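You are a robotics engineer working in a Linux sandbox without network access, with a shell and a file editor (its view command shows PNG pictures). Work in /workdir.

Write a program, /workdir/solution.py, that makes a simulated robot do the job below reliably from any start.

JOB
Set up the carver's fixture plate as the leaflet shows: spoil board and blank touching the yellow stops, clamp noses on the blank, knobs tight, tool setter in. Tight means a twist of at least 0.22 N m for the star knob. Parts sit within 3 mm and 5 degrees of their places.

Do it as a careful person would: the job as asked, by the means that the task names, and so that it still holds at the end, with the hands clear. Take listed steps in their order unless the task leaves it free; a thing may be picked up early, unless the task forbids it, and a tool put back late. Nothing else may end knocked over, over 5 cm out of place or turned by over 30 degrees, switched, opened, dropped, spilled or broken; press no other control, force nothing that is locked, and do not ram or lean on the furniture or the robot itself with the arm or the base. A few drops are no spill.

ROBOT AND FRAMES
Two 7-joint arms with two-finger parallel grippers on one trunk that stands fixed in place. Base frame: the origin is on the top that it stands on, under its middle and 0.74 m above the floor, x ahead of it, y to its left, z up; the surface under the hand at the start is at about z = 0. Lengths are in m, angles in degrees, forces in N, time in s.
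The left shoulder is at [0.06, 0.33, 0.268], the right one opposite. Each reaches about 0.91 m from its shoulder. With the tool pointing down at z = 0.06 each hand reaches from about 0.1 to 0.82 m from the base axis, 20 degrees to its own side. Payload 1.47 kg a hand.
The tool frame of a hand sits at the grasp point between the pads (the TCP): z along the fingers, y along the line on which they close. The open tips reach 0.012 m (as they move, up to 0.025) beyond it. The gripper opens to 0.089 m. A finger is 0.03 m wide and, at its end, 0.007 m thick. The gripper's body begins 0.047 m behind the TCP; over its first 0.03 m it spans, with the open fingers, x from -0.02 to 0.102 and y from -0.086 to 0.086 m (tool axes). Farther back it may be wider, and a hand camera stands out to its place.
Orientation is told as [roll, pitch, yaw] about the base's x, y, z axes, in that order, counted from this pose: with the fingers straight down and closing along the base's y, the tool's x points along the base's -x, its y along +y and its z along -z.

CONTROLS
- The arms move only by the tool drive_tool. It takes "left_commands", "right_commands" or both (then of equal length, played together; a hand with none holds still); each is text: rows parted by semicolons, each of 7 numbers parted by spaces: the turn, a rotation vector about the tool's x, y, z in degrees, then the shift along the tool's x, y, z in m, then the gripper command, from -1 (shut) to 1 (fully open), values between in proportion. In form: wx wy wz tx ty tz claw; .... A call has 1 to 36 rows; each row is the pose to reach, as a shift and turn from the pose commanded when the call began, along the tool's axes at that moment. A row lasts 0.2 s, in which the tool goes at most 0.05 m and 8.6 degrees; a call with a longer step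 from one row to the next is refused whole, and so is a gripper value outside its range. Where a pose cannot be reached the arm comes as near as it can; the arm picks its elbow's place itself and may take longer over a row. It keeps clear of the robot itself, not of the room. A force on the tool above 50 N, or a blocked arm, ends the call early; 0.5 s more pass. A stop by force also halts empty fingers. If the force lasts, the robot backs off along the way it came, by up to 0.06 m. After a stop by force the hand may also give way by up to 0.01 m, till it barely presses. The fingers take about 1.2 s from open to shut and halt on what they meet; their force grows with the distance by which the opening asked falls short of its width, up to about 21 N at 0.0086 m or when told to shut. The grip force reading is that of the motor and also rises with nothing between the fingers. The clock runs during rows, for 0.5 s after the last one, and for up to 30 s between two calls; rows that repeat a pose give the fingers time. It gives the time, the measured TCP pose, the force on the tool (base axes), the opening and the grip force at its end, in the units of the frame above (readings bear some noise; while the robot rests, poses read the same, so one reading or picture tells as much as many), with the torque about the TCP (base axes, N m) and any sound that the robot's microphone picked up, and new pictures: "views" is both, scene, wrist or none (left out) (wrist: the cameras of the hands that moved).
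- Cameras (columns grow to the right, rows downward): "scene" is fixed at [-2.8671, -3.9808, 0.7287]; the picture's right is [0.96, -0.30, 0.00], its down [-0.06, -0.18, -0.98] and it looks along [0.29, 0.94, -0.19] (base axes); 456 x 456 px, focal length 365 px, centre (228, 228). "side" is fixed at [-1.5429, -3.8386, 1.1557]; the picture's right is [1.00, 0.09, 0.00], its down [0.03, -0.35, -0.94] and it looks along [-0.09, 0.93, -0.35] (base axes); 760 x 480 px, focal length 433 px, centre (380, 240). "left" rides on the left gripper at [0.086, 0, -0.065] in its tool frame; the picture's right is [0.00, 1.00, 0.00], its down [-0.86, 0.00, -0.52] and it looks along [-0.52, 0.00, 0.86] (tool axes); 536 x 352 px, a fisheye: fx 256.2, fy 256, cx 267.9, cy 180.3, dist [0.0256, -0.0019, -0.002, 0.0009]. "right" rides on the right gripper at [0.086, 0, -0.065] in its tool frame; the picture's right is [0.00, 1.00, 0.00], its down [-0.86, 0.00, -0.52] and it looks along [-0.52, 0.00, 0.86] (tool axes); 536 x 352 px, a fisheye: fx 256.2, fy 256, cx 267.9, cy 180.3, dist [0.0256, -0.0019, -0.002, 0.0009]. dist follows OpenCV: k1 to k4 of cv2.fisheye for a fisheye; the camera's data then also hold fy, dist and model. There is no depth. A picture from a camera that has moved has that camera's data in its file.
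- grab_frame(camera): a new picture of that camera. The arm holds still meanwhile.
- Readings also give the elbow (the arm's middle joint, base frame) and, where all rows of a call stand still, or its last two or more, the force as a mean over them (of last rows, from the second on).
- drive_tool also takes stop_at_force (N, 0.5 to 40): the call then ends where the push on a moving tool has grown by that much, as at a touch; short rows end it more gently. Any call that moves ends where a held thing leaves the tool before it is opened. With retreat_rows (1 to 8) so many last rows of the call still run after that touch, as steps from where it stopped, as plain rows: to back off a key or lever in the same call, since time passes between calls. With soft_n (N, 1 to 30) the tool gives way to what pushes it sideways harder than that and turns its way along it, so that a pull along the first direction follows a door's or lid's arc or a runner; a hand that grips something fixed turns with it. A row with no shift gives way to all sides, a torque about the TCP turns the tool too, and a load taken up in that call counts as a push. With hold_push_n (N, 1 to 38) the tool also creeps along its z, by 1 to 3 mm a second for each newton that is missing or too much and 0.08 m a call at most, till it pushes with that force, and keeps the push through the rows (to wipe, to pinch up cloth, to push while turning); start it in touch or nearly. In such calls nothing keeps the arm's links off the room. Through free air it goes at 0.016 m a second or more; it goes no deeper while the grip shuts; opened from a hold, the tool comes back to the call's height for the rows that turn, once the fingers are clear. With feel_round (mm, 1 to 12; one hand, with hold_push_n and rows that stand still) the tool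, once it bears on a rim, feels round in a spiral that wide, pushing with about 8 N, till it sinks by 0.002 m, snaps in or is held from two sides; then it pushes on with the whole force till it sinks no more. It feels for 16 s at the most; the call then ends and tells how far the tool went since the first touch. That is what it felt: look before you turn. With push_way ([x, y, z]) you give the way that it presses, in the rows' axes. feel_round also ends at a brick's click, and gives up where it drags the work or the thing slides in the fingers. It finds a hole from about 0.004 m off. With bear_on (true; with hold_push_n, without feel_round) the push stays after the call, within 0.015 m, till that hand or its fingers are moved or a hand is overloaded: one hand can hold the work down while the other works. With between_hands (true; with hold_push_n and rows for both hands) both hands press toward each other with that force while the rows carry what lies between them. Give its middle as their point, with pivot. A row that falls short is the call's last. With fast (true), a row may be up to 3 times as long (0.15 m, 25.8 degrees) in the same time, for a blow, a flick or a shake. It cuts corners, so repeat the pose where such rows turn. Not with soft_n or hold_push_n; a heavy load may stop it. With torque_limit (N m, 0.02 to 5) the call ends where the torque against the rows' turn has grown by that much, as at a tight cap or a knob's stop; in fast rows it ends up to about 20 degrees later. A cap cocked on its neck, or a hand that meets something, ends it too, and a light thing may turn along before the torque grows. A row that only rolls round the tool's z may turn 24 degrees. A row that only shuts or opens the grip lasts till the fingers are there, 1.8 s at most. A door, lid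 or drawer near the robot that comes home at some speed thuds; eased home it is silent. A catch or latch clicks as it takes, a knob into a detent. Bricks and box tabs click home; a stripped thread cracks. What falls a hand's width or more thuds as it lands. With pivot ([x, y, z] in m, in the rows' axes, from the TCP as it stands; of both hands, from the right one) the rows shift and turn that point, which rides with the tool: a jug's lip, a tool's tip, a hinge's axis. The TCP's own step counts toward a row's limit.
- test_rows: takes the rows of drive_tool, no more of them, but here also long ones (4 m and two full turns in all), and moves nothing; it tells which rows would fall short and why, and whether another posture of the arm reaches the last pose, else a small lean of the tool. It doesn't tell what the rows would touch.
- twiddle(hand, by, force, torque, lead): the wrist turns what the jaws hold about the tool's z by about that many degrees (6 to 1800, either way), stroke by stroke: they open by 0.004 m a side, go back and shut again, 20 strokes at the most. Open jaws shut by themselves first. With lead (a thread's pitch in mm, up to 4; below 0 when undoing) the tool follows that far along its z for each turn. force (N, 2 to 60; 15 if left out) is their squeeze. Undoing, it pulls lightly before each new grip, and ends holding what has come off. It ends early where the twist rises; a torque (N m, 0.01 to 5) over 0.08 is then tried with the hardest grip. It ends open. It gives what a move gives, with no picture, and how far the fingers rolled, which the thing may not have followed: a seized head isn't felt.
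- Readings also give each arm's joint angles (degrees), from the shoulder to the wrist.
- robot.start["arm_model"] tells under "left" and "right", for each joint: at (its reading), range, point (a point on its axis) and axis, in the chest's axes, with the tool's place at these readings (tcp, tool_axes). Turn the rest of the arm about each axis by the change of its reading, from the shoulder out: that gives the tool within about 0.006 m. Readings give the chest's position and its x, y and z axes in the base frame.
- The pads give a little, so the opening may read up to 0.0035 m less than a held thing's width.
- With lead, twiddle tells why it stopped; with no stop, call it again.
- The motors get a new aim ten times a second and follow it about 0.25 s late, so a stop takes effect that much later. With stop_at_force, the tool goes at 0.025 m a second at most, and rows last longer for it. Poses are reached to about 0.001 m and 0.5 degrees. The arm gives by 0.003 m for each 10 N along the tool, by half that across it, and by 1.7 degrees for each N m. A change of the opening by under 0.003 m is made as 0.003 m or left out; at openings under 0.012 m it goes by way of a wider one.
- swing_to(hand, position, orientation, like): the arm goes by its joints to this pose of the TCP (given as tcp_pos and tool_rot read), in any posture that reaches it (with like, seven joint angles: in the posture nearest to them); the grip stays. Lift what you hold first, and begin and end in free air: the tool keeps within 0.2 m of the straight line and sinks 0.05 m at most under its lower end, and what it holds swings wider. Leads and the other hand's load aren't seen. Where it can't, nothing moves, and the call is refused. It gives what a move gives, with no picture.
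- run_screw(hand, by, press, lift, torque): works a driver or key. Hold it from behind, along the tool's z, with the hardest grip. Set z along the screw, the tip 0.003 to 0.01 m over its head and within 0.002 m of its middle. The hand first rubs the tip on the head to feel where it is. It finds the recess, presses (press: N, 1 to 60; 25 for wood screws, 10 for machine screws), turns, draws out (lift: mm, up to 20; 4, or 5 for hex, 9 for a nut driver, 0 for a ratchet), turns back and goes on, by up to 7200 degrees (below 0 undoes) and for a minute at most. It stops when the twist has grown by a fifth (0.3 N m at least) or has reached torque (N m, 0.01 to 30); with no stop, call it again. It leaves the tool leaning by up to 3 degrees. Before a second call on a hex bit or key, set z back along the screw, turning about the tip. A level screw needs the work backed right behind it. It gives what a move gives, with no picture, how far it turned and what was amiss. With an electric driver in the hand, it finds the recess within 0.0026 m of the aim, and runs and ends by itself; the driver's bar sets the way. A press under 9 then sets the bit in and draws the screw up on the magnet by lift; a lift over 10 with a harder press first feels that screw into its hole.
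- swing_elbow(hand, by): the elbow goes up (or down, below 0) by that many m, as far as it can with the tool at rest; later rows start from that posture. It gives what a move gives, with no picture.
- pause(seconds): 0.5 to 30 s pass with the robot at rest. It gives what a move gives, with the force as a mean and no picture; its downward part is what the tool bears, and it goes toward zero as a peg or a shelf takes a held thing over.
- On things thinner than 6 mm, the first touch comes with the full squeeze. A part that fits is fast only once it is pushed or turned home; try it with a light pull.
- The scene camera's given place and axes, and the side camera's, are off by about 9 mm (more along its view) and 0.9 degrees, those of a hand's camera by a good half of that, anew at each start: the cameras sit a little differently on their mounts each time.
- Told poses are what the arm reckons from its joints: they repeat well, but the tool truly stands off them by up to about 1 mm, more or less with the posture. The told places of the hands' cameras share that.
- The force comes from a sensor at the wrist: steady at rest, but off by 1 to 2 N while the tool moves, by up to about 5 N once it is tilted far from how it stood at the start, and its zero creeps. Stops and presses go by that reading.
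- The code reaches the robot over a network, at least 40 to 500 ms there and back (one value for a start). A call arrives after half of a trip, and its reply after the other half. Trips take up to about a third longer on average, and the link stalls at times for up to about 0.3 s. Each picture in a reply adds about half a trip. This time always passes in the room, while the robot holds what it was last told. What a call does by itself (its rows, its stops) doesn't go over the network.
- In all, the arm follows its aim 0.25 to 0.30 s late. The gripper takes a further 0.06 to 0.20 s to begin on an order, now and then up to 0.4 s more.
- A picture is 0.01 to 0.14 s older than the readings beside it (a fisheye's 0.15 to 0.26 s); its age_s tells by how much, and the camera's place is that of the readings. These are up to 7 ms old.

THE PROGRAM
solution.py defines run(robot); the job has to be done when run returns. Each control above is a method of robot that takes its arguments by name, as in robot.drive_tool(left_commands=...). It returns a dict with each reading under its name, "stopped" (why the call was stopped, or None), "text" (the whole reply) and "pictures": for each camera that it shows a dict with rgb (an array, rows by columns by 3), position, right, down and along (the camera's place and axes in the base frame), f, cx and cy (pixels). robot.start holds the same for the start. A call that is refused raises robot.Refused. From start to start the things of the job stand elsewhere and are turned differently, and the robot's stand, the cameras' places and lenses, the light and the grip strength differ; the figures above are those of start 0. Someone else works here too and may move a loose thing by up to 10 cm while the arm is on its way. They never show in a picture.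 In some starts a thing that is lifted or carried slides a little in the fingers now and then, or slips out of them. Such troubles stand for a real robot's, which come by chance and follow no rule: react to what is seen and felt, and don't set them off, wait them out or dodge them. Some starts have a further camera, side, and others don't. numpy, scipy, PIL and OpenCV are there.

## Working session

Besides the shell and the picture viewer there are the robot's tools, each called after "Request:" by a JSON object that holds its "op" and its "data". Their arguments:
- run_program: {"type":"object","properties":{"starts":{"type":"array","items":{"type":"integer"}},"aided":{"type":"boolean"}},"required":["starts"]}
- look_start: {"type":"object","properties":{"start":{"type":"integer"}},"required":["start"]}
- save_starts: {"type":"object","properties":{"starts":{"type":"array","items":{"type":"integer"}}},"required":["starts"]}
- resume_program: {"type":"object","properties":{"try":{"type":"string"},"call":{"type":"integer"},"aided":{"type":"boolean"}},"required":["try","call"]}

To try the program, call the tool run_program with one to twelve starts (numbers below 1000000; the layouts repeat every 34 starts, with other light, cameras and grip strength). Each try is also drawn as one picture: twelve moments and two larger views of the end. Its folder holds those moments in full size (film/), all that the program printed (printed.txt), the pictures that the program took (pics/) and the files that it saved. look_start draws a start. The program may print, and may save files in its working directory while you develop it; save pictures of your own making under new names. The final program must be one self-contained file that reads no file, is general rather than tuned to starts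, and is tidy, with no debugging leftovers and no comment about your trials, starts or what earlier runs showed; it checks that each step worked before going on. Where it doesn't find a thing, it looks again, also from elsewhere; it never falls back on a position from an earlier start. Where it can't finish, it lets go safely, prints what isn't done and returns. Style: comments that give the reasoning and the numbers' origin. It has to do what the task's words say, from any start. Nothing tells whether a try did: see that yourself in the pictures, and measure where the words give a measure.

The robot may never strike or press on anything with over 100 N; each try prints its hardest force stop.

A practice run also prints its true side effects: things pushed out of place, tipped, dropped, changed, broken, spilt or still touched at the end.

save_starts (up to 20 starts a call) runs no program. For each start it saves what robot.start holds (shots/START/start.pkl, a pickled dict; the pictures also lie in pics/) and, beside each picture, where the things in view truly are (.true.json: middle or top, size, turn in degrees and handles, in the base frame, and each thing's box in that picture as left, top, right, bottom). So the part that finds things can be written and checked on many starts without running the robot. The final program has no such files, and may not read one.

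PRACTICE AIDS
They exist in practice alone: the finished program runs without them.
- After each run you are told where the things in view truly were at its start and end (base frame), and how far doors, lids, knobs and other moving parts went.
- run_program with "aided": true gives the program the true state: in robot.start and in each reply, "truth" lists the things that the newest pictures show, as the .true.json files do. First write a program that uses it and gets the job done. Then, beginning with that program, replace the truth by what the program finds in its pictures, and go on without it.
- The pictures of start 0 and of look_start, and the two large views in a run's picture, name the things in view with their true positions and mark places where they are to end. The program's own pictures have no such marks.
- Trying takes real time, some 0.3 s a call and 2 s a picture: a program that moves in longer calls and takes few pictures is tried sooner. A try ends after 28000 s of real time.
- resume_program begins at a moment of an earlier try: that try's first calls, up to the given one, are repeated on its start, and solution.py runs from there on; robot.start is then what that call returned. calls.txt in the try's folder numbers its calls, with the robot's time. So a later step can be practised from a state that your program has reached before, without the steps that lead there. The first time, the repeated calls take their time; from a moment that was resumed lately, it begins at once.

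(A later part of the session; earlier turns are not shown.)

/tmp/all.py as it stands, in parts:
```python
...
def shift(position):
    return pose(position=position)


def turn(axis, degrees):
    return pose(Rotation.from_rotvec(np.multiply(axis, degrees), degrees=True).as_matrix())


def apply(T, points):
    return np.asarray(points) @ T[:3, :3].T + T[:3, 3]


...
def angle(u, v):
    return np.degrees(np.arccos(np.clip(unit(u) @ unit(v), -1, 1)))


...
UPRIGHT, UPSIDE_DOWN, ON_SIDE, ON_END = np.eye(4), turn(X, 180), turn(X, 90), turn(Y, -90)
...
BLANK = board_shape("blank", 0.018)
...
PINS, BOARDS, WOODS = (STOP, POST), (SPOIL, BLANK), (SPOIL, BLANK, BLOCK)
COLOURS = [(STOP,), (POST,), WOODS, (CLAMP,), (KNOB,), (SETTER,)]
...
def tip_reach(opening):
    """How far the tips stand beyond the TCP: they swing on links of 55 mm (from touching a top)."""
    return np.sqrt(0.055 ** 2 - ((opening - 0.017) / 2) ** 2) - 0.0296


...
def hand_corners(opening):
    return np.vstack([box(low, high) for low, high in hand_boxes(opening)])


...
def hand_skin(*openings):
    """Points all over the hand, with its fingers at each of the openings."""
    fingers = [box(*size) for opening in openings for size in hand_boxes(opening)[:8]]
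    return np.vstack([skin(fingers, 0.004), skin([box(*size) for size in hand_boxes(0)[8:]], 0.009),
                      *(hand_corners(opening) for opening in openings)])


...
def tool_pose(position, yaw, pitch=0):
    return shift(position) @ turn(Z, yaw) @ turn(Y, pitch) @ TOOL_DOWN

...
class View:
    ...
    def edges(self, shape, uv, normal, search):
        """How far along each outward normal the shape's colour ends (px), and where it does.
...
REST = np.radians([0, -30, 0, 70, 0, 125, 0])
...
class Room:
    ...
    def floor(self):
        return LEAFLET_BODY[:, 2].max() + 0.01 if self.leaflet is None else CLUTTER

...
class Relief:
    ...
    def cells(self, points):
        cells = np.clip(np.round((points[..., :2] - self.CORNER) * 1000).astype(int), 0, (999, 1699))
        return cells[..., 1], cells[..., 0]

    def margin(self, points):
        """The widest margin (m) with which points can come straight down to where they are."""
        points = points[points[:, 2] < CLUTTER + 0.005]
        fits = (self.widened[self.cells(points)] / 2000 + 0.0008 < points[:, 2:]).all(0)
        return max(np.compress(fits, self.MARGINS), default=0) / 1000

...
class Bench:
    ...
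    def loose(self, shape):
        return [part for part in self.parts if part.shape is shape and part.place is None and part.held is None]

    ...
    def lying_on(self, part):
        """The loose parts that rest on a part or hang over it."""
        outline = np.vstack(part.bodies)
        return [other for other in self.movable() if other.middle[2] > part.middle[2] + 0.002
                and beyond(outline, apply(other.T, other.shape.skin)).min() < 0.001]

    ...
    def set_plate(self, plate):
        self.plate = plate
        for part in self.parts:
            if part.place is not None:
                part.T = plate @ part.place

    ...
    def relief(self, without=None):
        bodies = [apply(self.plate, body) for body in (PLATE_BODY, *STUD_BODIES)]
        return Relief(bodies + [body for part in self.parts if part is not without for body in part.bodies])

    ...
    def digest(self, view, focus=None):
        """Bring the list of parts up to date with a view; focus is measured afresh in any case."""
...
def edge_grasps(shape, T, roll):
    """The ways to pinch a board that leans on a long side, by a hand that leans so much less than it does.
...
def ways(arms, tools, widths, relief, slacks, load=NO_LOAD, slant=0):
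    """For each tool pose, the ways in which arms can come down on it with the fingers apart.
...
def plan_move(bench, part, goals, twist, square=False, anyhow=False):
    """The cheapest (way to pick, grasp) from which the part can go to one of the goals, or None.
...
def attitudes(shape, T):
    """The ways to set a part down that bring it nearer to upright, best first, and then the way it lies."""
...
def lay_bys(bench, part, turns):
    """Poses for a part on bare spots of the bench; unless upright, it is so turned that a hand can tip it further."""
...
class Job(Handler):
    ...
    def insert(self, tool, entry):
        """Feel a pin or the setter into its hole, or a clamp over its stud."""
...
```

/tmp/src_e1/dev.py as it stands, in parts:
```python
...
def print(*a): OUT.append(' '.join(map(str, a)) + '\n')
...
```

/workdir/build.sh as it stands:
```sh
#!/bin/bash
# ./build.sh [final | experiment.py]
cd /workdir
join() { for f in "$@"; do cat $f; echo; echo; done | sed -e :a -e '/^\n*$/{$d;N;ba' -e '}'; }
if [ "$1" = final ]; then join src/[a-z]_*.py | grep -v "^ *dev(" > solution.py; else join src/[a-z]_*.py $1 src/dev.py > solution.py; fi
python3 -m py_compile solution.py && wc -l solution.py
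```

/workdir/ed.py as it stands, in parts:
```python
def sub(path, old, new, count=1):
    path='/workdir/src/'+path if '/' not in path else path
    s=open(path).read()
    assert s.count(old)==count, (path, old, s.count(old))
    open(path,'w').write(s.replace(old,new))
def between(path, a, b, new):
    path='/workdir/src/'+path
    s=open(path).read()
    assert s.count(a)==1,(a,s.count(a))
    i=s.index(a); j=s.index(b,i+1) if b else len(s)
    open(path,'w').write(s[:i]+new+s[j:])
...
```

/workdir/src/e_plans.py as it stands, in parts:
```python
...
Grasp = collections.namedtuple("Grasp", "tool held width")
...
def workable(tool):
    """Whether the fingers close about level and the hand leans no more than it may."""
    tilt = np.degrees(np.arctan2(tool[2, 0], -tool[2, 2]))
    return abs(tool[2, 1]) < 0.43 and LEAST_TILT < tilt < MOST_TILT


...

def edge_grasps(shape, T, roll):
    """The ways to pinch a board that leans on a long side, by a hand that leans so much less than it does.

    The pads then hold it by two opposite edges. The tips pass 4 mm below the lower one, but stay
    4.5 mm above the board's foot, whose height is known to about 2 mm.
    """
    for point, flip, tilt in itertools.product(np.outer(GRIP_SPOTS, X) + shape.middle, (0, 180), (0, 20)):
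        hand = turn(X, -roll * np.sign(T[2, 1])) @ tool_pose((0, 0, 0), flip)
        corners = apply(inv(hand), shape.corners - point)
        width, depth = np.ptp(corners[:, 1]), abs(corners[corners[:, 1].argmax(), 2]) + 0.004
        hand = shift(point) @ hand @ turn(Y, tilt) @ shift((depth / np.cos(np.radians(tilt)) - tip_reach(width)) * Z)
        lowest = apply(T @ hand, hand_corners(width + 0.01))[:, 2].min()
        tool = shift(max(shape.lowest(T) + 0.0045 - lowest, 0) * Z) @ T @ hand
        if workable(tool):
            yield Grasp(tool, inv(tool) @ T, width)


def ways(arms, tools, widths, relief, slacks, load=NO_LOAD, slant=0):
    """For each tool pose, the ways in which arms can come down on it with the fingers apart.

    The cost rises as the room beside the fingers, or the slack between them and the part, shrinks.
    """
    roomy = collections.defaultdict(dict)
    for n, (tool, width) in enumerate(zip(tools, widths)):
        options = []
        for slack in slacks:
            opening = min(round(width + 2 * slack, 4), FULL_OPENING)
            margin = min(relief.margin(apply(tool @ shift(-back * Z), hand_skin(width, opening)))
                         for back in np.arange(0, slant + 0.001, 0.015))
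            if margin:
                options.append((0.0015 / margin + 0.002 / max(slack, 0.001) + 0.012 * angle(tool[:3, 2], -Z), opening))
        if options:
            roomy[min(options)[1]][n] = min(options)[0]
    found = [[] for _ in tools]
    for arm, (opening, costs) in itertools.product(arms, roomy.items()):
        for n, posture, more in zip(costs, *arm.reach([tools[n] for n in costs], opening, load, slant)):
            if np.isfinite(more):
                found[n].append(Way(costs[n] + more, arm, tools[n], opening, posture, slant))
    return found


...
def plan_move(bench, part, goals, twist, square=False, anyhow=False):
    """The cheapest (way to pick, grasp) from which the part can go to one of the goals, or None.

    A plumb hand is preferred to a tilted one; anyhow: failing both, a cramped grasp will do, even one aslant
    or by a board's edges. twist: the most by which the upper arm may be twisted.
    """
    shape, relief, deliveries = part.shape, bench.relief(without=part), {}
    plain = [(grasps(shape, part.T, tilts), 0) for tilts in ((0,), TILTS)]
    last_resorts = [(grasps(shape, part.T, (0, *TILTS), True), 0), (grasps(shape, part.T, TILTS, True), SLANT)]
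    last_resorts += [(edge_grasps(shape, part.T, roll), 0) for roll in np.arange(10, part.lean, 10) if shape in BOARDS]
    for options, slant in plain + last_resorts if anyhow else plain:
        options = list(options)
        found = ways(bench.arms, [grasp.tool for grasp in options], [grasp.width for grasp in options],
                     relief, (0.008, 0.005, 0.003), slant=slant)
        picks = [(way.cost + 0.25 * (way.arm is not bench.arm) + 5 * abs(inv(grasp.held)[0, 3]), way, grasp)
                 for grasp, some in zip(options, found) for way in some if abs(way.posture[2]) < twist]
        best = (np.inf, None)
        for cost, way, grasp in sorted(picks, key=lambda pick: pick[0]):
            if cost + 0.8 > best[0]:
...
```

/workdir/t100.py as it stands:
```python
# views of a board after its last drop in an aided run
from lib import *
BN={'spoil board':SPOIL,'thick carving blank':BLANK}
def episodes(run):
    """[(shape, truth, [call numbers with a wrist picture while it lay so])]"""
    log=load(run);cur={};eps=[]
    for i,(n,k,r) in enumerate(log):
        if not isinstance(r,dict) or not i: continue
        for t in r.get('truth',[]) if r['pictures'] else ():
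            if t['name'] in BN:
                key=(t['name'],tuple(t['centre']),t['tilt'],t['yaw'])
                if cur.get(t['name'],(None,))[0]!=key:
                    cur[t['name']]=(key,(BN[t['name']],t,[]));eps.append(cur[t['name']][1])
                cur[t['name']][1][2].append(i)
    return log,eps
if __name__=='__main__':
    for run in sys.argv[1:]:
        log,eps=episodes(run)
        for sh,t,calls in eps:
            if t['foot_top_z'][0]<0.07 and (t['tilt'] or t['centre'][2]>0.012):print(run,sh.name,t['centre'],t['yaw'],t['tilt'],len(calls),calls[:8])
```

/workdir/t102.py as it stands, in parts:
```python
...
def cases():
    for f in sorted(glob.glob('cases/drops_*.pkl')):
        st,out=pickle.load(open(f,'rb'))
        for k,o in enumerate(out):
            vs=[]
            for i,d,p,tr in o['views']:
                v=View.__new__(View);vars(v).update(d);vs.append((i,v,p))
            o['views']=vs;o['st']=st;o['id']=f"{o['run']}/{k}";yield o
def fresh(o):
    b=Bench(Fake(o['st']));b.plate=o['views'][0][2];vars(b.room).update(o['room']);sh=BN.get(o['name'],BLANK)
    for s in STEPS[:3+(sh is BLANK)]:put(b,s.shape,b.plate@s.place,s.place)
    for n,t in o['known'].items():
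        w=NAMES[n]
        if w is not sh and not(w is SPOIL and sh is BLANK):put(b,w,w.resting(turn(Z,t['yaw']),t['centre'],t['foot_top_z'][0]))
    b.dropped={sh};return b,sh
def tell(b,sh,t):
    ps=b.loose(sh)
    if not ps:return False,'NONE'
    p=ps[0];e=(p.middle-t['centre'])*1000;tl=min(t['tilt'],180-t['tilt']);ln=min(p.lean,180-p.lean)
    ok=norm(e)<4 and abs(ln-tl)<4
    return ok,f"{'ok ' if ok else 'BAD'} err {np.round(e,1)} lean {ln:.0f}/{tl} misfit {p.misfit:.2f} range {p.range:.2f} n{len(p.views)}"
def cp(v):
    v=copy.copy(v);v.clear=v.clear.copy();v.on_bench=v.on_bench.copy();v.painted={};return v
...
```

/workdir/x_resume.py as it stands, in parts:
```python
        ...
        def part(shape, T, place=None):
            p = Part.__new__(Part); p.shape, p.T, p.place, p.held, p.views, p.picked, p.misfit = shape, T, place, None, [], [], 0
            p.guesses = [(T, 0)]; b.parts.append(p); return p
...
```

Request:
{"op": "run_program", "data": {"starts": [5,7,9,12,20,25], "aided": true}}

```text
start 5: the program ran to its end; ended at 640 s after 343 calls; force stops 0; side effects: none; picture: runs/057_start5/film.png
truly, at the start (base frame, m): yellow stop middle [0.625, 0.459, 0.018], turned 171.0 degrees; red heel post middle [0.274, 0.592, 0.021], turned 77.0 degrees; blue strap clamp middle [0.365, 0.004, 0.005], turned 139.0 degrees; yellow stop middle [0.286, 0.388, 0.018], turned -77.0 degrees; red heel post middle [0.502, 0.616, 0.021], turned -141.0 degrees; blue strap clamp middle [0.489, -0.104, 0.005], turned -52.0 degrees; yellow stop middle [0.292, 0.487, 0.018], turned -137.0 degrees; red heel post middle [0.489, 0.323, 0.021], turned -8.0 degrees; blue strap clamp middle [0.301, -0.11, 0.005], turned 40.0 degrees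; spoil board middle [0.171, 0.531, 0.005], turned 109.0 degrees; thick carving blank middle [0.351, 0.451, 0.009], turned -88.0 degrees; green tool setter middle [0.485, 0.01, 0.016], turned 172.0 degrees; star knob middle [0.131, 0.06, 0.012], turned -3.0 degrees; star knob middle [0.341, -0.182, 0.012], turned -5.0 degrees; star knob middle [0.201, -0.22, 0.012], turned 7.0 degrees; leaflet middle [0.629, 0.207, 0.133], turned -89.0 degrees
truly, at the end (base frame, m): yellow stop middle [0.37, 0.248, 0.023], turned 101.0 degrees; red heel post middle [0.274, 0.592, 0.021], turned 77.0 degrees; blue strap clamp middle [0.365, 0.004, 0.005], turned 139.0 degrees; yellow stop middle [0.37, 0.148, 0.023], turned -123.0 degrees; red heel post middle [0.502, 0.616, 0.021], turned -141.0 degrees; blue strap clamp middle [0.489, -0.104, 0.005], turned -52.0 degrees; yellow stop middle [0.333, 0.297, 0.023], turned 145.0 degrees; red heel post middle [0.489, 0.323, 0.021], turned -8.0 degrees; blue strap clamp middle [0.301, -0.11, 0.005], turned 40.0 degrees; spoil board middle [0.334, 0.199, 0.023], turned 90.0 degrees; thick carving blank middle [0.334, 0.199, 0.037], turned -90.0 degrees; green tool setter middle [0.485, 0.01, 0.016], turned 172.0 degrees; star knob middle [0.131, 0.06, 0.012], turned -3.0 degrees; star knob middle [0.341, -0.182, 0.012], turned -5.0 degrees; star knob middle [0.201, -0.22, 0.012], turned 7.0 degrees
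TEST DROP spoil board
spoil board: test drop.
TEST DROP spoil board
spoil board: test drop.
TEST DROP spoil board
spoil board: test drop.
TEST DROP blank
blank: test drop.
TEST DROP blank
blank: test drop.
TEST DROP blank
blank: test drop.
The fixture is set up.
calls 344 cpu 56

start 7: the program ran to its end; ended at 779 s after 372 calls; force stops 0; side effects: none; picture: runs/057_start7/film.png
truly, at the start (base frame, m): yellow stop middle [0.18, 0.275, 0.018], turned -3.0 degrees; red heel post middle [0.521, 0.375, 0.021], turned -147.0 degrees; blue strap clamp middle [0.327, -0.397, 0.005], turned 128.0 degrees; yellow stop middle [0.329, 0.43, 0.018], turned -92.0 degrees; red heel post middle [0.549, 0.253, 0.021], turned -101.0 degrees; blue strap clamp middle [0.157, -0.256, 0.005], turned 76.0 degrees; yellow stop middle [0.489, 0.119, 0.018], turned 89.0 degrees; red heel post middle [0.473, -0.031, 0.021], turned 60.0 degrees; blue strap clamp middle [0.187, -0.466, 0.005], turned -71.0 degrees; spoil board middle [0.146, 0.168, 0.005], turned 18.0 degrees; thick carving blank middle [0.358, 0.285, 0.009], turned -90.0 degrees; green tool setter middle [0.165, -0.178, 0.016], turned 31.0 degrees; star knob middle [0.454, -0.177, 0.012], turned 1.0 degrees; star knob middle [0.436, -0.273, 0.012], turned 151.0 degrees; star knob middle [0.28, -0.249, 0.012], turned -96.0 degrees; leaflet middle [0.613, -0.046, 0.133], turned -91.0 degrees
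truly, at the end (base frame, m): yellow stop middle [0.37, 0.048, 0.023], turned -33.0 degrees; red heel post middle [0.521, 0.375, 0.021], turned -147.0 degrees; blue strap clamp middle [0.327, -0.397, 0.005], turned 128.0 degrees; yellow stop middle [0.333, 0.096, 0.023], turned 147.0 degrees; red heel post middle [0.549, 0.253, 0.021], turned -101.0 degrees; blue strap clamp middle [0.157, -0.256, 0.005], turned 76.0 degrees; yellow stop middle [0.37, -0.053, 0.023], turned 79.0 degrees; red heel post middle [0.473, -0.031, 0.021], turned 60.0 degrees; blue strap clamp middle [0.187, -0.466, 0.005], turned -71.0 degrees; spoil board middle [0.334, -0.002, 0.023], turned 90.0 degrees; thick carving blank middle [0.334, -0.002, 0.037], turned 90.0 degrees; green tool setter middle [0.165, -0.178, 0.016], turned 31.0 degrees; star knob middle [0.454, -0.177, 0.012], turned 1.0 degrees; star knob middle [0.436, -0.273, 0.012], turned 151.0 degrees; star knob middle [0.28, -0.249, 0.012], turned -96.0 degrees
TEST DROP spoil board
spoil board: test drop.
TEST DROP spoil board
spoil board: test drop.
TEST DROP spoil board
spoil board: test drop.
TEST DROP blank
blank: test drop.
TEST DROP blank
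blank: test drop.
TEST DROP blank
blank: test drop.
The fixture is set up.
calls 373 cpu 58

start 9: the program ran to its end; ended at 577 s after 286 calls; force stops 0; side effects: none; picture: runs/057_start9/film.png
truly, at the start (base frame, m): yellow stop middle [0.282, 0.478, 0.018], turned -88.0 degrees; red heel post middle [0.365, 0.526, 0.021], turned 118.0 degrees; blue strap clamp middle [0.473, 0.059, 0.005], turned -3.0 degrees; yellow stop middle [0.096, 0.123, 0.018], turned -95.0 degrees; red heel post middle [0.114, 0.259, 0.021], turned -60.0 degrees; blue strap clamp middle [0.427, -0.242, 0.005], turned 66.0 degrees; yellow stop middle [0.552, 0.37, 0.018], turned 87.0 degrees; red heel post middle [0.199, 0.298, 0.021], turned -155.0 degrees; blue strap clamp middle [0.126, -0.077, 0.005], turned 94.0 degrees; spoil board middle [0.272, 0.352, 0.005], turned -88.0 degrees; thick carving blank middle [0.354, 0.385, 0.009], turned -87.0 degrees; green tool setter middle [0.444, -0.085, 0.016], turned 160.0 degrees; star knob middle [0.224, -0.108, 0.012], turned -46.0 degrees; star knob middle [0.364, -0.126, 0.012], turned 165.0 degrees; star knob middle [0.163, -0.198, 0.012], turned 75.0 degrees; drilled post block middle [0.453, 0.373, 0.01], turned -90.0 degrees
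truly, at the end (base frame, m): yellow stop middle [0.369, 0.148, 0.023], turned -101.0 degrees; red heel post middle [0.365, 0.526, 0.021], turned 118.0 degrees; blue strap clamp middle [0.473, 0.059, 0.005], turned -3.0 degrees; yellow stop middle [0.37, 0.048, 0.023], turned -124.0 degrees; red heel post middle [0.114, 0.259, 0.021], turned -60.0 degrees; blue strap clamp middle [0.427, -0.242, 0.005], turned 66.0 degrees; yellow stop middle [0.333, 0.196, 0.023], turned -14.0 degrees; red heel post middle [0.56, -0.261, 0.021], turned 94.0 degrees; blue strap clamp middle [0.126, -0.077, 0.005], turned 94.0 degrees; spoil board middle [0.356, 0.265, 0.016], turned -5.0 degrees; thick carving blank middle [0.354, 0.387, 0.009], turned -87.0 degrees; green tool setter middle [0.444, -0.085, 0.016], turned 160.0 degrees; star knob middle [0.224, -0.108, 0.012], turned -46.0 degrees; star knob middle [0.364, -0.126, 0.012], turned 165.0 degrees; star knob middle [0.163, -0.198, 0.012], turned 75.0 degrees; drilled post block middle [0.453, 0.373, 0.01], turned -90.0 degrees
[83] REFUSED swing_to it found no way there; nothing moved
TEST DROP spoil board
spoil board: test drop.
TEST DROP spoil board
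spoil board: test drop.
TEST DROP spoil board
spoil board: test drop.
spoil board: no hand can get at it.
spoil board: no hand can get at it.
spoil board: no hand can get at it.
spoil board: no hand can get at it.
spoil board: no hand can get at it.
no hand can get at it
ENOUGH
calls 287 cpu 89

start 12: the program ran to its end; ended at 570 s after 254 calls; force stops 0; side effects: none; picture: runs/057_start12/film.png
truly, at the start (base frame, m): yellow stop middle [0.331, 0.477, 0.018], turned -31.0 degrees; red heel post middle [0.198, 0.308, 0.021], turned -177.0 degrees; blue strap clamp middle [0.043, -0.103, 0.005], turned -97.0 degrees; yellow stop middle [0.514, 0.318, 0.018], turned -162.0 degrees; red heel post middle [0.165, 0.379, 0.011], turned -63.0 degrees; blue strap clamp middle [0.431, -0.047, 0.005], turned -27.0 degrees; yellow stop middle [0.157, 0.096, 0.018], turned -163.0 degrees; red heel post middle [0.424, 0.181, 0.021], turned 20.0 degrees; blue strap clamp middle [0.351, -0.265, 0.005], turned 153.0 degrees; spoil board middle [0.062, 0.168, 0.005], turned -121.0 degrees; thick carving blank middle [0.289, 0.329, 0.009], turned -91.0 degrees; green tool setter middle [0.35, -0.169, 0.016], turned -152.0 degrees; star knob middle [0.221, -0.311, 0.012], turned 58.0 degrees; star knob middle [0.225, -0.16, 0.012], turned -20.0 degrees; star knob middle [0.095, -0.202, 0.012], turned -105.0 degrees; leaflet middle [0.581, 0.045, 0.133], turned -89.0 degrees
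truly, at the end (base frame, m): yellow stop middle [0.284, 0.146, 0.024], turned -11.0 degrees; red heel post middle [0.198, 0.308, 0.021], turned -177.0 degrees; blue strap clamp middle [0.043, -0.103, 0.005], turned -97.0 degrees; yellow stop middle [0.319, 0.098, 0.023], turned 51.0 degrees; red heel post middle [0.165, 0.379, 0.011], turned -63.0 degrees; blue strap clamp middle [0.431, -0.047, 0.005], turned -27.0 degrees; yellow stop middle [0.32, -0.001, 0.023], turned 168.0 degrees; red heel post middle [0.424, 0.181, 0.021], turned 20.0 degrees; blue strap clamp middle [0.351, -0.265, 0.005], turned 153.0 degrees; spoil board middle [0.272, 0.087, 0.03], turned -67.0 degrees; thick carving blank middle [0.289, 0.329, 0.009], turned -91.0 degrees; green tool setter middle [0.35, -0.169, 0.016], turned -152.0 degrees; star knob middle [0.221, -0.311, 0.012], turned 58.0 degrees; star knob middle [0.225, -0.16, 0.012], turned -20.0 degrees; star knob middle [0.095, -0.202, 0.012], turned -105.0 degrees; drilled post block middle [0.403, 0.323, 0.01], turned -90.0 degrees
TEST DROP spoil board
spoil board: test drop.
TEST DROP spoil board
spoil board: test drop.
TEST DROP spoil board
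spoil board: test drop.
spoil board: no hand can get at it.
spoil board: no hand can get at it.
spoil board: no hand can get at it.
spoil board: no hand can get at it.
spoil board: no hand can get at it.
spoil board: no hand can get at it.
no hand can get at it
ENOUGH
calls 255 cpu 114

start 20: the program ran to its end; ended at 794 s after 381 calls; force stops 0; side effects: none; picture: runs/057_start20/film.png
truly, at the start (base frame, m): yellow stop middle [0.671, 0.222, 0.018], turned -164.0 degrees; red heel post middle [0.614, 0.128, 0.021], turned -83.0 degrees; blue strap clamp middle [0.327, -0.335, 0.005], turned 141.0 degrees; yellow stop middle [0.133, 0.036, 0.018], turned 49.0 degrees; red heel post middle [0.155, 0.207, 0.021], turned 153.0 degrees; blue strap clamp middle [0.25, -0.562, 0.005], turned 112.0 degrees; yellow stop middle [0.581, 0.248, 0.018], turned 101.0 degrees; red heel post middle [0.542, 0.161, 0.021], turned -71.0 degrees; blue strap clamp middle [0.543, -0.471, 0.005], turned -116.0 degrees; spoil board middle [0.261, 0.16, 0.005], turned -90.0 degrees; thick carving blank middle [0.349, 0.182, 0.009], turned -96.0 degrees; green tool setter middle [0.319, -0.482, 0.016], turned -138.0 degrees; star knob middle [0.472, -0.398, 0.012], turned -126.0 degrees; star knob middle [0.155, -0.235, 0.012], turned 122.0 degrees; star knob middle [0.399, -0.422, 0.012], turned 7.0 degrees; drilled post block middle [0.453, 0.173, 0.01], turned -90.0 degrees
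truly, at the end (base frame, m): yellow stop middle [0.333, -0.003, 0.023], turned 63.0 degrees; red heel post middle [0.614, 0.128, 0.021], turned -83.0 degrees; blue strap clamp middle [0.327, -0.335, 0.005], turned 141.0 degrees; yellow stop middle [0.37, -0.152, 0.023], turned -33.0 degrees; red heel post middle [0.155, 0.207, 0.021], turned 153.0 degrees; blue strap clamp middle [0.25, -0.562, 0.005], turned 112.0 degrees; yellow stop middle [0.37, -0.052, 0.023], turned 11.0 degrees; red heel post middle [0.542, 0.161, 0.021], turned -71.0 degrees; blue strap clamp middle [0.543, -0.471, 0.005], turned -116.0 degrees; spoil board middle [0.334, -0.102, 0.023], turned 90.0 degrees; thick carving blank middle [0.334, -0.103, 0.037], turned -90.0 degrees; green tool setter middle [0.319, -0.482, 0.016], turned -138.0 degrees; star knob middle [0.472, -0.398, 0.012], turned -126.0 degrees; star knob middle [0.155, -0.235, 0.012], turned 122.0 degrees; star knob middle [0.399, -0.422, 0.012], turned 7.0 degrees
TEST DROP spoil board
spoil board: test drop.
TEST DROP spoil board
spoil board: test drop.
TEST DROP spoil board
spoil board: test drop.
TEST DROP blank
blank: test drop.
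TEST DROP blank
blank: test drop.
TEST DROP blank
blank: test drop.
The fixture is set up.
calls 382 cpu 51

start 25: the program ran to its end; ended at 738 s after 390 calls; force stops 0; side effects: none; picture: runs/057_start25/film.png
truly, at the start (base frame, m): yellow stop middle [0.16, 0.14, 0.018], turned -5.0 degrees; red heel post middle [0.546, 0.28, 0.021], turned 22.0 degrees; blue strap clamp middle [0.139, -0.127, 0.005], turned 105.0 degrees; yellow stop middle [0.194, 0.297, 0.018], turned 82.0 degrees; red heel post middle [0.431, 0.217, 0.011], turned -4.0 degrees; blue strap clamp middle [0.179, 0.052, 0.005], turned 159.0 degrees; yellow stop middle [0.502, 0.196, 0.018], turned 60.0 degrees; red heel post middle [0.496, -0.014, 0.021], turned 32.0 degrees; blue strap clamp middle [0.333, -0.284, 0.005], turned 128.0 degrees; spoil board middle [0.264, 0.339, 0.005], turned -94.0 degrees; thick carving blank middle [0.351, 0.429, 0.009], turned 95.0 degrees; green tool setter middle [0.264, -0.178, 0.016], turned -107.0 degrees; star knob middle [0.454, -0.15, 0.012], turned 109.0 degrees; star knob middle [0.423, -0.252, 0.012], turned 76.0 degrees; star knob middle [0.253, -0.413, 0.012], turned 65.0 degrees; leaflet middle [0.629, -0.028, 0.133], turned -91.0 degrees
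truly, at the end (base frame, m): yellow stop middle [0.37, 0.098, 0.023], turned -34.0 degrees; red heel post middle [0.546, 0.28, 0.021], turned 22.0 degrees; blue strap clamp middle [0.139, -0.127, 0.005], turned 105.0 degrees; yellow stop middle [0.37, -0.002, 0.023], turned -34.0 degrees; red heel post middle [0.431, 0.217, 0.011], turned -4.0 degrees; blue strap clamp middle [0.179, 0.052, 0.005], turned 159.0 degrees; red heel post middle [0.496, -0.014, 0.021], turned 32.0 degrees; blue strap clamp middle [0.333, -0.284, 0.005], turned 128.0 degrees; spoil board middle [0.334, 0.049, 0.023], turned 90.0 degrees; thick carving blank middle [0.334, 0.049, 0.037], turned 91.0 degrees; green tool setter middle [0.264, -0.178, 0.016], turned -107.0 degrees; star knob middle [0.454, -0.15, 0.012], turned 109.0 degrees; star knob middle [0.423, -0.252, 0.012], turned 76.0 degrees; star knob middle [0.253, -0.413, 0.012], turned 65.0 degrees
TEST DROP spoil board
spoil board: test drop.
TEST DROP spoil board
spoil board: test drop.
spoil board: no hand can get at it.
spoil board: the fingers did not close on it.
spoil board: it does not sit in the fingers as planned.
TEST DROP spoil board
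spoil board: test drop.
TEST DROP blank
blank: test drop.
TEST DROP blank
blank: test drop.
TEST DROP blank
blank: test drop.
The fixture is set up.
calls 391 cpu 66
```

```bash
cd /workdir && export OMP_NUM_THREADS=1 && for s in 9 12; do echo == $s; tail -22 runs/057_start$s/dev.txt | cut -c1-220; done; python3 t101.py 057_start9 057_start12 057_start25 2>&1 | tail -5; cat pv.py | head -20
```

```text
== 9
TEST DROP spoil board
spoil board: test drop.
[197]    to pick spoil board roll -10 width 0.0569 TRUE err [-0.9  0.1 -0.8] lean 30/27
[202] grip spoil board left tilt 20 open 0.0567 at [0.362 0.207 0.034] fit [-0.628  0.042  0.02 ] 0.2193 0.1268 0.9917789 q [28, -6, -21, 156, 19, 44, -56]
[207] in hand [-0.31  0.45  1.39] -0.6827 0.1668 0.1244 
[221]    to pick spoil board roll 0 width 0.056 TRUE err [-0.4 -0.3  0.2] lean 0/0
[226] grip spoil board left tilt 0 open 0.0559 at [0.561 0.537 0.005] fit [ 1.98 -0.06  0.17] 0.1404 0.86 0.9976202 q [-22, 31, 2, 110, -2, 38, 101]
[231] in hand [-1.43  0.32  3.08] -1.93 0.3902 0.1155 SLID
[233] in hand [-0.657  0.005  0.145] 0.1384 0.1113 0.1036 
TEST DROP spoil board
spoil board: test drop.
[245]    to pick red heel post roll 0 width 0.022 TRUE err [ 0.9 -0.3 -0.4] lean 0/0
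[250] grip red heel post right tilt 0 open 0.0221 at [0.2   0.298 0.021] fit [0.343 0.1   0.12 ] 0.0926 0.84 0.920229 q [58, 50, 28, 80, -25, 57, 70]
[255] in hand [-0.65  0.11  1.17] 1.11 0.1326 0.1201 
spoil board: no hand can get at it.
spoil board: no hand can get at it.
spoil board: no hand can get at it.
spoil board: no hand can get at it.
spoil board: no hand can get at it.
no hand can get at it
ENOUGH
calls 287 cpu 89
== 12
[147] grip spoil board left tilt 0 open 0.0561 at [0.273 0.049 0.024] fit [1.63 0.14 0.41] 0.0784 0.8 0.997267 q [46, 3, 9, 149, -2, 27, 139]
[151] in hand [-0.99  0.29  1.7 ] -0.1788 0.1162 0.0937 
TEST DROP spoil board
spoil board: test drop.
[166]    to pick spoil board roll 10 width 0.0569 TRUE err [ 0.1  1.6 -1.6] lean 29/153
[171] grip spoil board left tilt 19 open 0.0564 at [0.265 0.093 0.033] fit [-0.333 -0.022 -0.008] 0.011 0.0327 0.99581295 q [59, -6, -2, 159, -42, 27, 18]
[176] in hand [ 1.13  0.18 -0.5 ] 1.48 0.2278 0.1077 SLID
[178] in hand [-0.082 -0.016  0.26 ] 0.0843 0.0979 0.0965 
[191]    to pick spoil board roll 0 width 0.056 TRUE err [-0.9 -1.3 -2.8] lean 1/177
[196] grip spoil board left tilt 1 open 0.0561 at [0.519 0.487 0.006] fit [1.54 0.43 0.62] 0.2209 0.82 0.99471647 q [-24, 21, 3, 127, -3, 32, -79]
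[201] in hand [-1.47  0.13  2.29] 0.1281 0.1619 0.1085 
TEST DROP spoil board
spoil board: test drop.
spoil board: no hand can get at it.
spoil board: no hand can get at it.
spoil board: no hand can get at it.
spoil board: no hand can get at it.
spoil board: no hand can get at it.
spoil board: no hand can get at it.
no hand can get at it
ENOUGH
calls 255 cpu 114
057_start25 spoil board [0.322, 0.089, 0.023] -63.0 0 [165, 167, 169]
057_start25 spoil board [0.318, 0.217, 0.028] 110.0 15 [204, 207]
057_start25 blank [0.316, 0.089, 0.044] -85.0 31 [269, 272, 274, 276]
057_start25 blank [0.321, 0.027, 0.037] 84.0 0 [316, 319, 321]
057_start25 blank [0.322, 0.081, 0.045] -93.0 5 [337, 340, 345]
# python3 pv.py run i j k ... -> v/p.png of wrist pictures at or before those calls (rotated 180)
from lib import *
log=load(sys.argv[1]);ims=[]
for i in map(int,sys.argv[2:]):
    while not (isinstance(log[i][2],dict) and log[i][2]['pictures']):i-=1
    p=next(iter(log[i][2]['pictures'].values()));im=np.ascontiguousarray(p['rgb'][::-1,::-1,::-1])
    cv2.putText(im,str(i),(4,16),0,.6,(0,255,255),2);ims.append(im)
sheet('v/p.png',ims,min(3,len(ims)) if len(ims)!=4 else 2)
```

```bash
cd /workdir && export OMP_NUM_THREADS=1 && python3 pv.py 057_start9 262 272 284 && cp v/p.png v/p1.png && python3 pv.py 057_start12 215 230 250 && python3 -c "
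import cv2,numpy as np
cv2.imwrite('v/p.png',np.vstack([cv2.imread('v/p1.png'),cv2.imread('v/p.png')]))" && cat > t108.py <<'EOF'
from t102 import *
lib.COLOURS[:]=[WOODS]
for o in cases():
    if o['id'] in('057_start9/2','057_start12/2'):
        B,sh=fresh(o)
        print(o['id'],o['t'])
        for i,v,p in o['views']:
            B.set_plate(p);B.digest(cp(v),(B.loose(sh)+[None])[0]);print(i,tell(B,sh,o['t'])[1])
        p=B.loose(sh)[0]
        print((apply(inv(B.plate)@p.T,sh.corners)*1000).round())
EOF
python3 t108.py
```

```text
057_start12/2 {'name': 'spoil board', 'centre': [0.272, 0.087, 0.03], 'size': [0.18, 0.056, 0.01], 'yaw': -67.0, 'tilt': 164, 'foot_top_z': [0.018, 0.043]}
207 BAD err [ 0.1 -0.5 -7. ] lean 0/16 misfit 0.15 range 0.18 n1
210 BAD err [ 0.1 -0.5 -7. ] lean 0/16 misfit 0.15 range 0.18 n1
212 ok  err [-0.7 -0.4 -1.2] lean 18/16 misfit 0.12 range 0.18 n2
214 ok  err [0.  0.1 0.1] lean 17/16 misfit 0.11 range 0.18 n3
221 ok  err [-1.6 -0.4 -1.9] lean 18/16 misfit 0.11 range 0.18 n3
230 ok  err [-1.3 -0.6 -0.3] lean 17/16 misfit 0.11 range 0.18 n3
237 ok  err [-1.3 -0.5 -0.8] lean 18/16 misfit 0.12 range 0.18 n3
[[ 50. -33.  15.]
 [ 47. -34.  24.]
 [  1. -54.  -2.]
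 [ -2. -55.   7.]
 [-21. 132.  15.]
 [-24. 131.  25.]
 [-70. 112.  -2.]
 [-73. 110.   8.]]
057_start9/2 {'name': 'spoil board', 'centre': [0.356, 0.265, 0.016], 'size': [0.18, 0.056, 0.01], 'yaw': -5.0, 'tilt': 19, 'foot_top_z': [0.0, 0.032]}
239 ok  err [ 0.4 -0.  -0.5] lean 20/19 misfit 0.29 range 0.21 n1
264 ok  err [ 0.7 -1.  -0.6] lean 19/19 misfit 0.34 range 0.20 n2
268 ok  err [-0.  -0.8 -0.1] lean 19/19 misfit 0.33 range 0.20 n3
272 ok  err [ 0.3 -1.1  0.5] lean 20/19 misfit 0.33 range 0.20 n3
276 ok  err [-0.  -1.2  0.8] lean 20/19 misfit 0.29 range 0.20 n3
278 ok  err [ 0.1 -0.8  1.3] lean 21/19 misfit 0.31 range 0.20 n3
282 ok  err [ 0.  -1.1  0.5] lean 20/19 misfit 0.28 range 0.20 n3
[[116. 183. -13.]
 [116. 186.  -4.]
 [111. 130.   6.]
 [111. 133.  15.]
 [-63. 199. -18.]
 [-63. 202.  -9.]
 [-68. 146.   1.]
 [-68. 150.  10.]]
```

View /workdir/v/p.png

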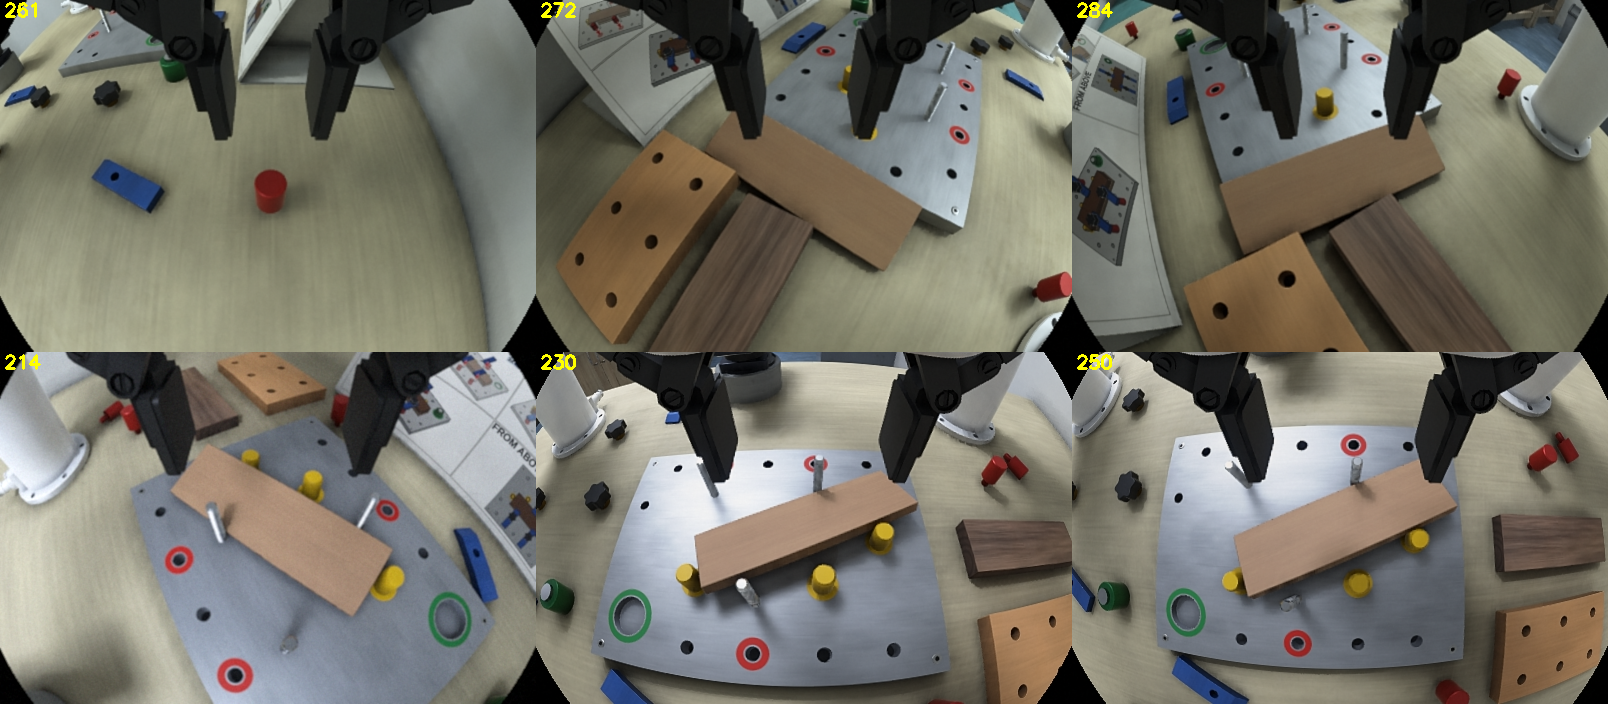

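```bash
cd /workdir && export OMP_NUM_THREADS=1 && cat > t108.py <<'EOF'
from t102 import *
lib.COLOURS[:]=[WOODS]
for o in cases():
    if o['id'] in('057_start9/2','057_start12/2'):
        B,sh=fresh(o)
        print(o['id'],o['t'])
        for i,v,p in o['views']:
            B.set_plate(p);B.digest(cp(v),(B.loose(sh)+[None])[0])
        p=B.loose(sh)[0]
        for a in B.arms:a.q=REST
        rel=B.relief(without=p)
        print('lying on',[q.shape.name for q in B.lying_on(p)], 'on blank',[[q.shape.name for q in B.lying_on(b)] for b in B.loose(BLANK)])
        for roll in np.arange(10,p.lean,10):
            gs=list(edge_grasps(sh,p.T,roll))
            print(roll,len(gs),[(float(rel.margin(apply(g.tool,hand_skin(round(g.width,4),round(g.width+.006,4))))),round(float(apply(g.tool,hand_corners(g.width))[:,2].min()*1000-18),1)) for g in gs])
            f=ways(B.arms,[g.tool for g in gs],[g.width for g in gs],rel,(0.008,0.005,0.003));print('  ways',[len(x) for x in f])
        for turns in attitudes(sh,p.T):
            goals=lay_bys(B,p,turns);print(len(goals),plan_move(B,p,goals,np.inf,anyhow=True) is not None)
EOF
python3 t108.py; cat t48.py | head -40
```

```text
057_start12/2 {'name': 'spoil board', 'centre': [0.272, 0.087, 0.03], 'size': [0.18, 0.056, 0.01], 'yaw': -67.0, 'tilt': 164, 'foot_top_z': [0.018, 0.043]}
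lying on [] on blank [[]]
10.0 28 [(0.0, 2.4), (0.0, 0.9), (0.0, 2.4), (0.0, 0.9), (0.0, 2.4), (0.0, 0.9), (0.0, 2.4), (0.002, 0.9), (0.0, 2.5), (0.0, 0.9), (0.0, 2.5), (0.0, 0.9), (0.0, 2.4), (0.0, 0.9), (0.0, 2.4), (0.0, 0.9), (0.0, 2.5), (0.0, 0.9), (0.0, 2.5), (0.0, 0.9), (0.0, 2.3), (0.0, 0.9), (0.0, 2.3), (0.0, 0.9), (0.0, 2.5), (0.0, 0.9), (0.0, 2.5), (0.0, 0.9)]
  ways [0, 0, 0, 0, 0, 0, 0, 2, 0, 0, 0, 0, 0, 0, 0, 0, 0, 0, 0, 0, 0, 0, 0, 0, 0, 0, 0, 0]
54 True
54 True
057_start9/2 {'name': 'spoil board', 'centre': [0.356, 0.265, 0.016], 'size': [0.18, 0.056, 0.01], 'yaw': -5.0, 'tilt': 19, 'foot_top_z': [0.0, 0.032]}
lying on [] on blank [[]]
10.0 28 [(0.0, -11.8), (0.0, -14.7), (0.0, -11.8), (0.0, -14.8), (0.0, -11.2), (0.0, -14.7), (0.0, -11.2), (0.0, -14.8), (0.0, -12.5), (0.0, -14.7), (0.0, -12.5), (0.0, -14.8), (0.0, -10.5), (0.0, -14.7), (0.0, -10.5), (0.0, -14.8), (0.0, -13.2), (0.0, -14.7), (0.0, -13.2), (0.0, -14.8), (0.0, -9.8), (0.0, -14.7), (0.0, -9.8), (0.0, -14.5), (0.0, -13.8), (0.0, -14.7), (0.0, -13.8), (0.0, -14.8)]
  ways [0, 0, 0, 0, 0, 0, 0, 0, 0, 0, 0, 0, 0, 0, 0, 0, 0, 0, 0, 0, 0, 0, 0, 0, 0, 0, 0, 0]
58 False
58 False
# replay a run's calls through the present program: python3 t48.py run upto ; stops at first divergence or at call upto
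from lib import *
import lib
class Stop(Exception):pass
class Replay:
    class Refused(Exception):pass
    def __init__(s,log,upto):s.log=log;s.i=0;s.start=log[0][2];s.upto=upto
    def __getattr__(s,name):
        def f(**kw):
            s.i+=1
            if s.i>=min(s.upto,len(s.log)):raise Stop(f'end at {s.i}')
            n,k,r=s.log[s.i]
            if n!=name or set(k)!=set(kw):raise Stop(f'diverged at {s.i}: {name} {list(kw)} vs {n} {list(k)}')
            if isinstance(r,str):raise s.Refused(r)
            return r
        return f
def replay(run,upto,quiet=True):
    log=load(run);r=Replay(log,upto);j=Job(r)
    if quiet:lib.dev=lambda *a:None
    try:j.work()
    except Stop as e:print(e)
    except Trouble as e:print('gave up',e)
    return j,log
if __name__=='__main__':
    j,log=replay(sys.argv[1],int(sys.argv[2]))
    b=j.bench
    for p in b.parts:print(p.shape.name,p.middle,round(p.lean),'yaw %.0f'%np.degrees(np.arctan2(p.T[1,0],p.T[0,0])),round(p.misfit,2),'fitted'*(p.place is not None))
    for a in b.arms:print(np.degrees(a.tried).round(),[np.degrees(q).round() for q in a.shunned])
```

```bash
cd /workdir && export OMP_NUM_THREADS=1 && cat > e_a.py <<'EOF'
import sys; sys.path.insert(0,'/workdir')
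from ed import *
between(E,'def edge_grasps(','def ways(','''def edge_grasps(shape, T, roll, relief, most_lift):
    """The ways to pinch a board that leans on a long side, by a hand that leans so much less than it does.

    The pads then hold it by two opposite edges. The tips pass 4 mm below the lower one, or are lifted off the floor.
    """
    for x, flip, tilt in itertools.product(np.linspace(-0.075, 0.075, 25), (0, 180), (0, 20)):
        hand = shift(shape.middle + x * X) @ turn(X, -roll * np.sign(T[2, 1])) @ tool_pose((0, 0, 0), flip)
        corners = apply(inv(hand), shape.corners)
        width, depth = np.ptp(corners[:, 1]).round(4), abs(corners[corners[:, 1].argmax(), 2]) + 0.004
        tool = T @ hand @ turn(Y, tilt) @ shift((depth / np.cos(np.radians(tilt)) - tip_reach(width)) * Z)
        fingers = apply(tool, hand_skin(width, round(width + 0.006, 4)))
        lift = max((relief.height[relief.cells(fingers)] / 2000 + 0.0015 - fingers[:, 2]).max(), 0)
        if workable(tool) and lift < most_lift:
            yield Grasp(shift(lift * Z) @ tool, inv(shift(lift * Z) @ tool) @ T, width)


''')
sub(E,'''    last_resorts += [(edge_grasps(shape, part.T, roll), 0) for roll in np.arange(10, part.lean, 10) if shape in BOARDS]
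''','''    last_resorts += [(edge_grasps(shape, part.T, roll, relief, most_lift), 0)
                     for most_lift in (0.002, 0.005, 0.009) for roll in np.arange(0, part.lean, 5) if shape in BOARDS]
''')
EOF
cat ed.py; python3 e_a.py && sed -n '/^def edge_grasps/,/^def ways/p' src/e_plans.py && cat > t108.py <<'EOF'
from t102 import *
lib.COLOURS[:]=[WOODS]
for o in cases():
    if o['id'] in('057_start9/2','057_start12/2','056_start5/2','057_start25/1','056_start3/0','056_start2/0'):
        B,sh=fresh(o)
        print(o['id'],o['t'])
        for i,v,p in o['views']:
            B.set_plate(p);B.digest(cp(v),(B.loose(sh)+[None])[0])
            p=B.loose(sh)[0]
            for a in B.arms:a.q=REST
            if not p.certain:continue
            t0=time.time();goals=lay_bys(B,p,[UPRIGHT]);r=plan_move(B,p,goals,np.inf,anyhow=True)
            if r is None:
                r=plan_move(B,p,lay_bys(B,p,attitudes(sh,p.T)[-1]),np.inf,anyhow=True)
            if r is None:print('  ',i,'none',round(time.time()-t0,1));continue
            w,g=r
            c=apply(g.held,sh.corners);tip=tip_reach(g.width)
            print('  ',i,'lean %.0f roll %.0f tilt %.0f x %.0f'%(p.lean,np.degrees(np.arcsin(g.held[1,2])),angle(w.tool[:3,2],-Z),inv(g.held)[0,3]*1000),'open',w.opening,'w',g.width,round(time.time()-t0,1))
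EOF
python3 t108.py
```

```text
def sub(path, old, new, count=1):
    path='/workdir/src/'+path if '/' not in path else path
    s=open(path).read()
    assert s.count(old)==count, (path, old, s.count(old))
    open(path,'w').write(s.replace(old,new))
def between(path, a, b, new):
    path='/workdir/src/'+path
    s=open(path).read()
    assert s.count(a)==1,(a,s.count(a))
    i=s.index(a); j=s.index(b,i+1) if b else len(s)
    open(path,'w').write(s[:i]+new+s[j:])
A,B,C,D,E,F='a_parts.py','b_vision.py','c_motion.py','d_bench.py','e_plans.py','f_job.py'
def edge_grasps(shape, T, roll, relief, most_lift):
    """The ways to pinch a board that leans on a long side, by a hand that leans so much less than it does.

    The pads then hold it by two opposite edges. The tips pass 4 mm below the lower one, or are lifted off the floor.
    """
    for x, flip, tilt in itertools.product(np.linspace(-0.075, 0.075, 25), (0, 180), (0, 20)):
        hand = shift(shape.middle + x * X) @ turn(X, -roll * np.sign(T[2, 1])) @ tool_pose((0, 0, 0), flip)
        corners = apply(inv(hand), shape.corners)
        width, depth = np.ptp(corners[:, 1]).round(4), abs(corners[corners[:, 1].argmax(), 2]) + 0.004
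        tool = T @ hand @ turn(Y, tilt) @ shift((depth / np.cos(np.radians(tilt)) - tip_reach(width)) * Z)
        fingers = apply(tool, hand_skin(width, round(width + 0.006, 4)))
        lift = max((relief.height[relief.cells(fingers)] / 2000 + 0.0015 - fingers[:, 2]).max(), 0)
        if workable(tool) and lift < most_lift:
            yield Grasp(shift(lift * Z) @ tool, inv(shift(lift * Z) @ tool) @ T, width)


def ways(arms, tools, widths, relief, slacks, load=NO_LOAD, slant=0):
056_start2/0 {'name': 'spoil board', 'centre': [0.329, 0.335, 0.034], 'size': [0.18, 0.056, 0.01], 'yaw': -139.0, 'tilt': 25, 'foot_top_z': [0.018, 0.051]}
   162 lean 27 roll -5 tilt 22 x 6 open 0.0727 w 0.0567 0.7
056_start3/0 {'name': 'spoil board', 'centre': [0.339, 0.058, 0.038], 'size': [0.18, 0.056, 0.01], 'yaw': -108.0, 'tilt': 37, 'foot_top_z': [0.017, 0.059]}
   138 lean 38 roll -15 tilt 23 x -69 open 0.0727 w 0.0567 1.2
   143 lean 38 roll -15 tilt 23 x 37 open 0.0727 w 0.0567 4.0
056_start5/2 {'name': 'spoil board', 'centre': [0.358, 0.204, 0.042], 'size': [0.18, 0.056, 0.01], 'yaw': 89.0, 'tilt': 51, 'foot_top_z': [0.017, 0.067]}
   201 lean 52 roll 40 tilt 12 x -38 open 0.0653 w 0.0493 5.3
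   206 lean 52 roll 40 tilt 12 x -69 open 0.0653 w 0.0493 4.1
   208 lean 52 roll 45 tilt 7 x 25 open 0.0627 w 0.0467 5.2
   212 lean 52 roll 40 tilt 12 x -38 open 0.0653 w 0.0493 4.8
   216 lean 52 roll 40 tilt 12 x 25 open 0.0653 w 0.0493 5.5
   222 lean 52 roll 45 tilt 7 x -63 open 0.0627 w 0.0467 3.9
057_start12/2 {'name': 'spoil board', 'centre': [0.272, 0.087, 0.03], 'size': [0.18, 0.056, 0.01], 'yaw': -67.0, 'tilt': 164, 'foot_top_z': [0.018, 0.043]}
   212 lean 18 roll -10 tilt 8 x -31 open 0.0669 w 0.0569 1.5
   214 lean 17 roll 10 tilt 7 x -31 open 0.0629 w 0.0569 1.4
   221 lean 18 roll 10 tilt 8 x -31 open 0.0669 w 0.0569 1.5
   230 lean 17 roll 10 tilt 7 x -31 open 0.0669 w 0.0569 1.6
   237 lean 18 roll -10 tilt 8 x -31 open 0.0669 w 0.0569 1.5
057_start25/1 {'name': 'spoil board', 'centre': [0.317, 0.077, 0.038], 'size': [0.18, 0.056, 0.01], 'yaw': -77.0, 'tilt': 144, 'foot_top_z': [0.017, 0.059]}
   148 lean 37 roll -15 tilt 22 x -19 open 0.0727 w 0.0567 2.8
   153 lean 37 roll -15 tilt 22 x -19 open 0.0727 w 0.0567 3.2
057_start9/2 {'name': 'spoil board', 'centre': [0.356, 0.265, 0.016], 'size': [0.18, 0.056, 0.01], 'yaw': -5.0, 'tilt': 19, 'foot_top_z': [0.0, 0.032]}
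   264 lean 19 roll -5 tilt 14 x 62 open 0.0727 w 0.0567 1.5
   268 lean 19 roll -5 tilt 14 x -62 open 0.0727 w 0.0567 1.8
   272 lean 20 roll -5 tilt 15 x 56 open 0.0727 w 0.0567 2.1
   276 lean 20 roll -5 tilt 15 x 56 open 0.0727 w 0.0567 2.1
   278 lean 21 roll -5 tilt 16 x 62 open 0.0727 w 0.0567 1.7
   282 lean 20 roll -5 tilt 15 x 56 open 0.0727 w 0.0567 2.0
```

```bash
cd /workdir && ./build.sh x_dropb.py
```

```text
2613 solution.py
```

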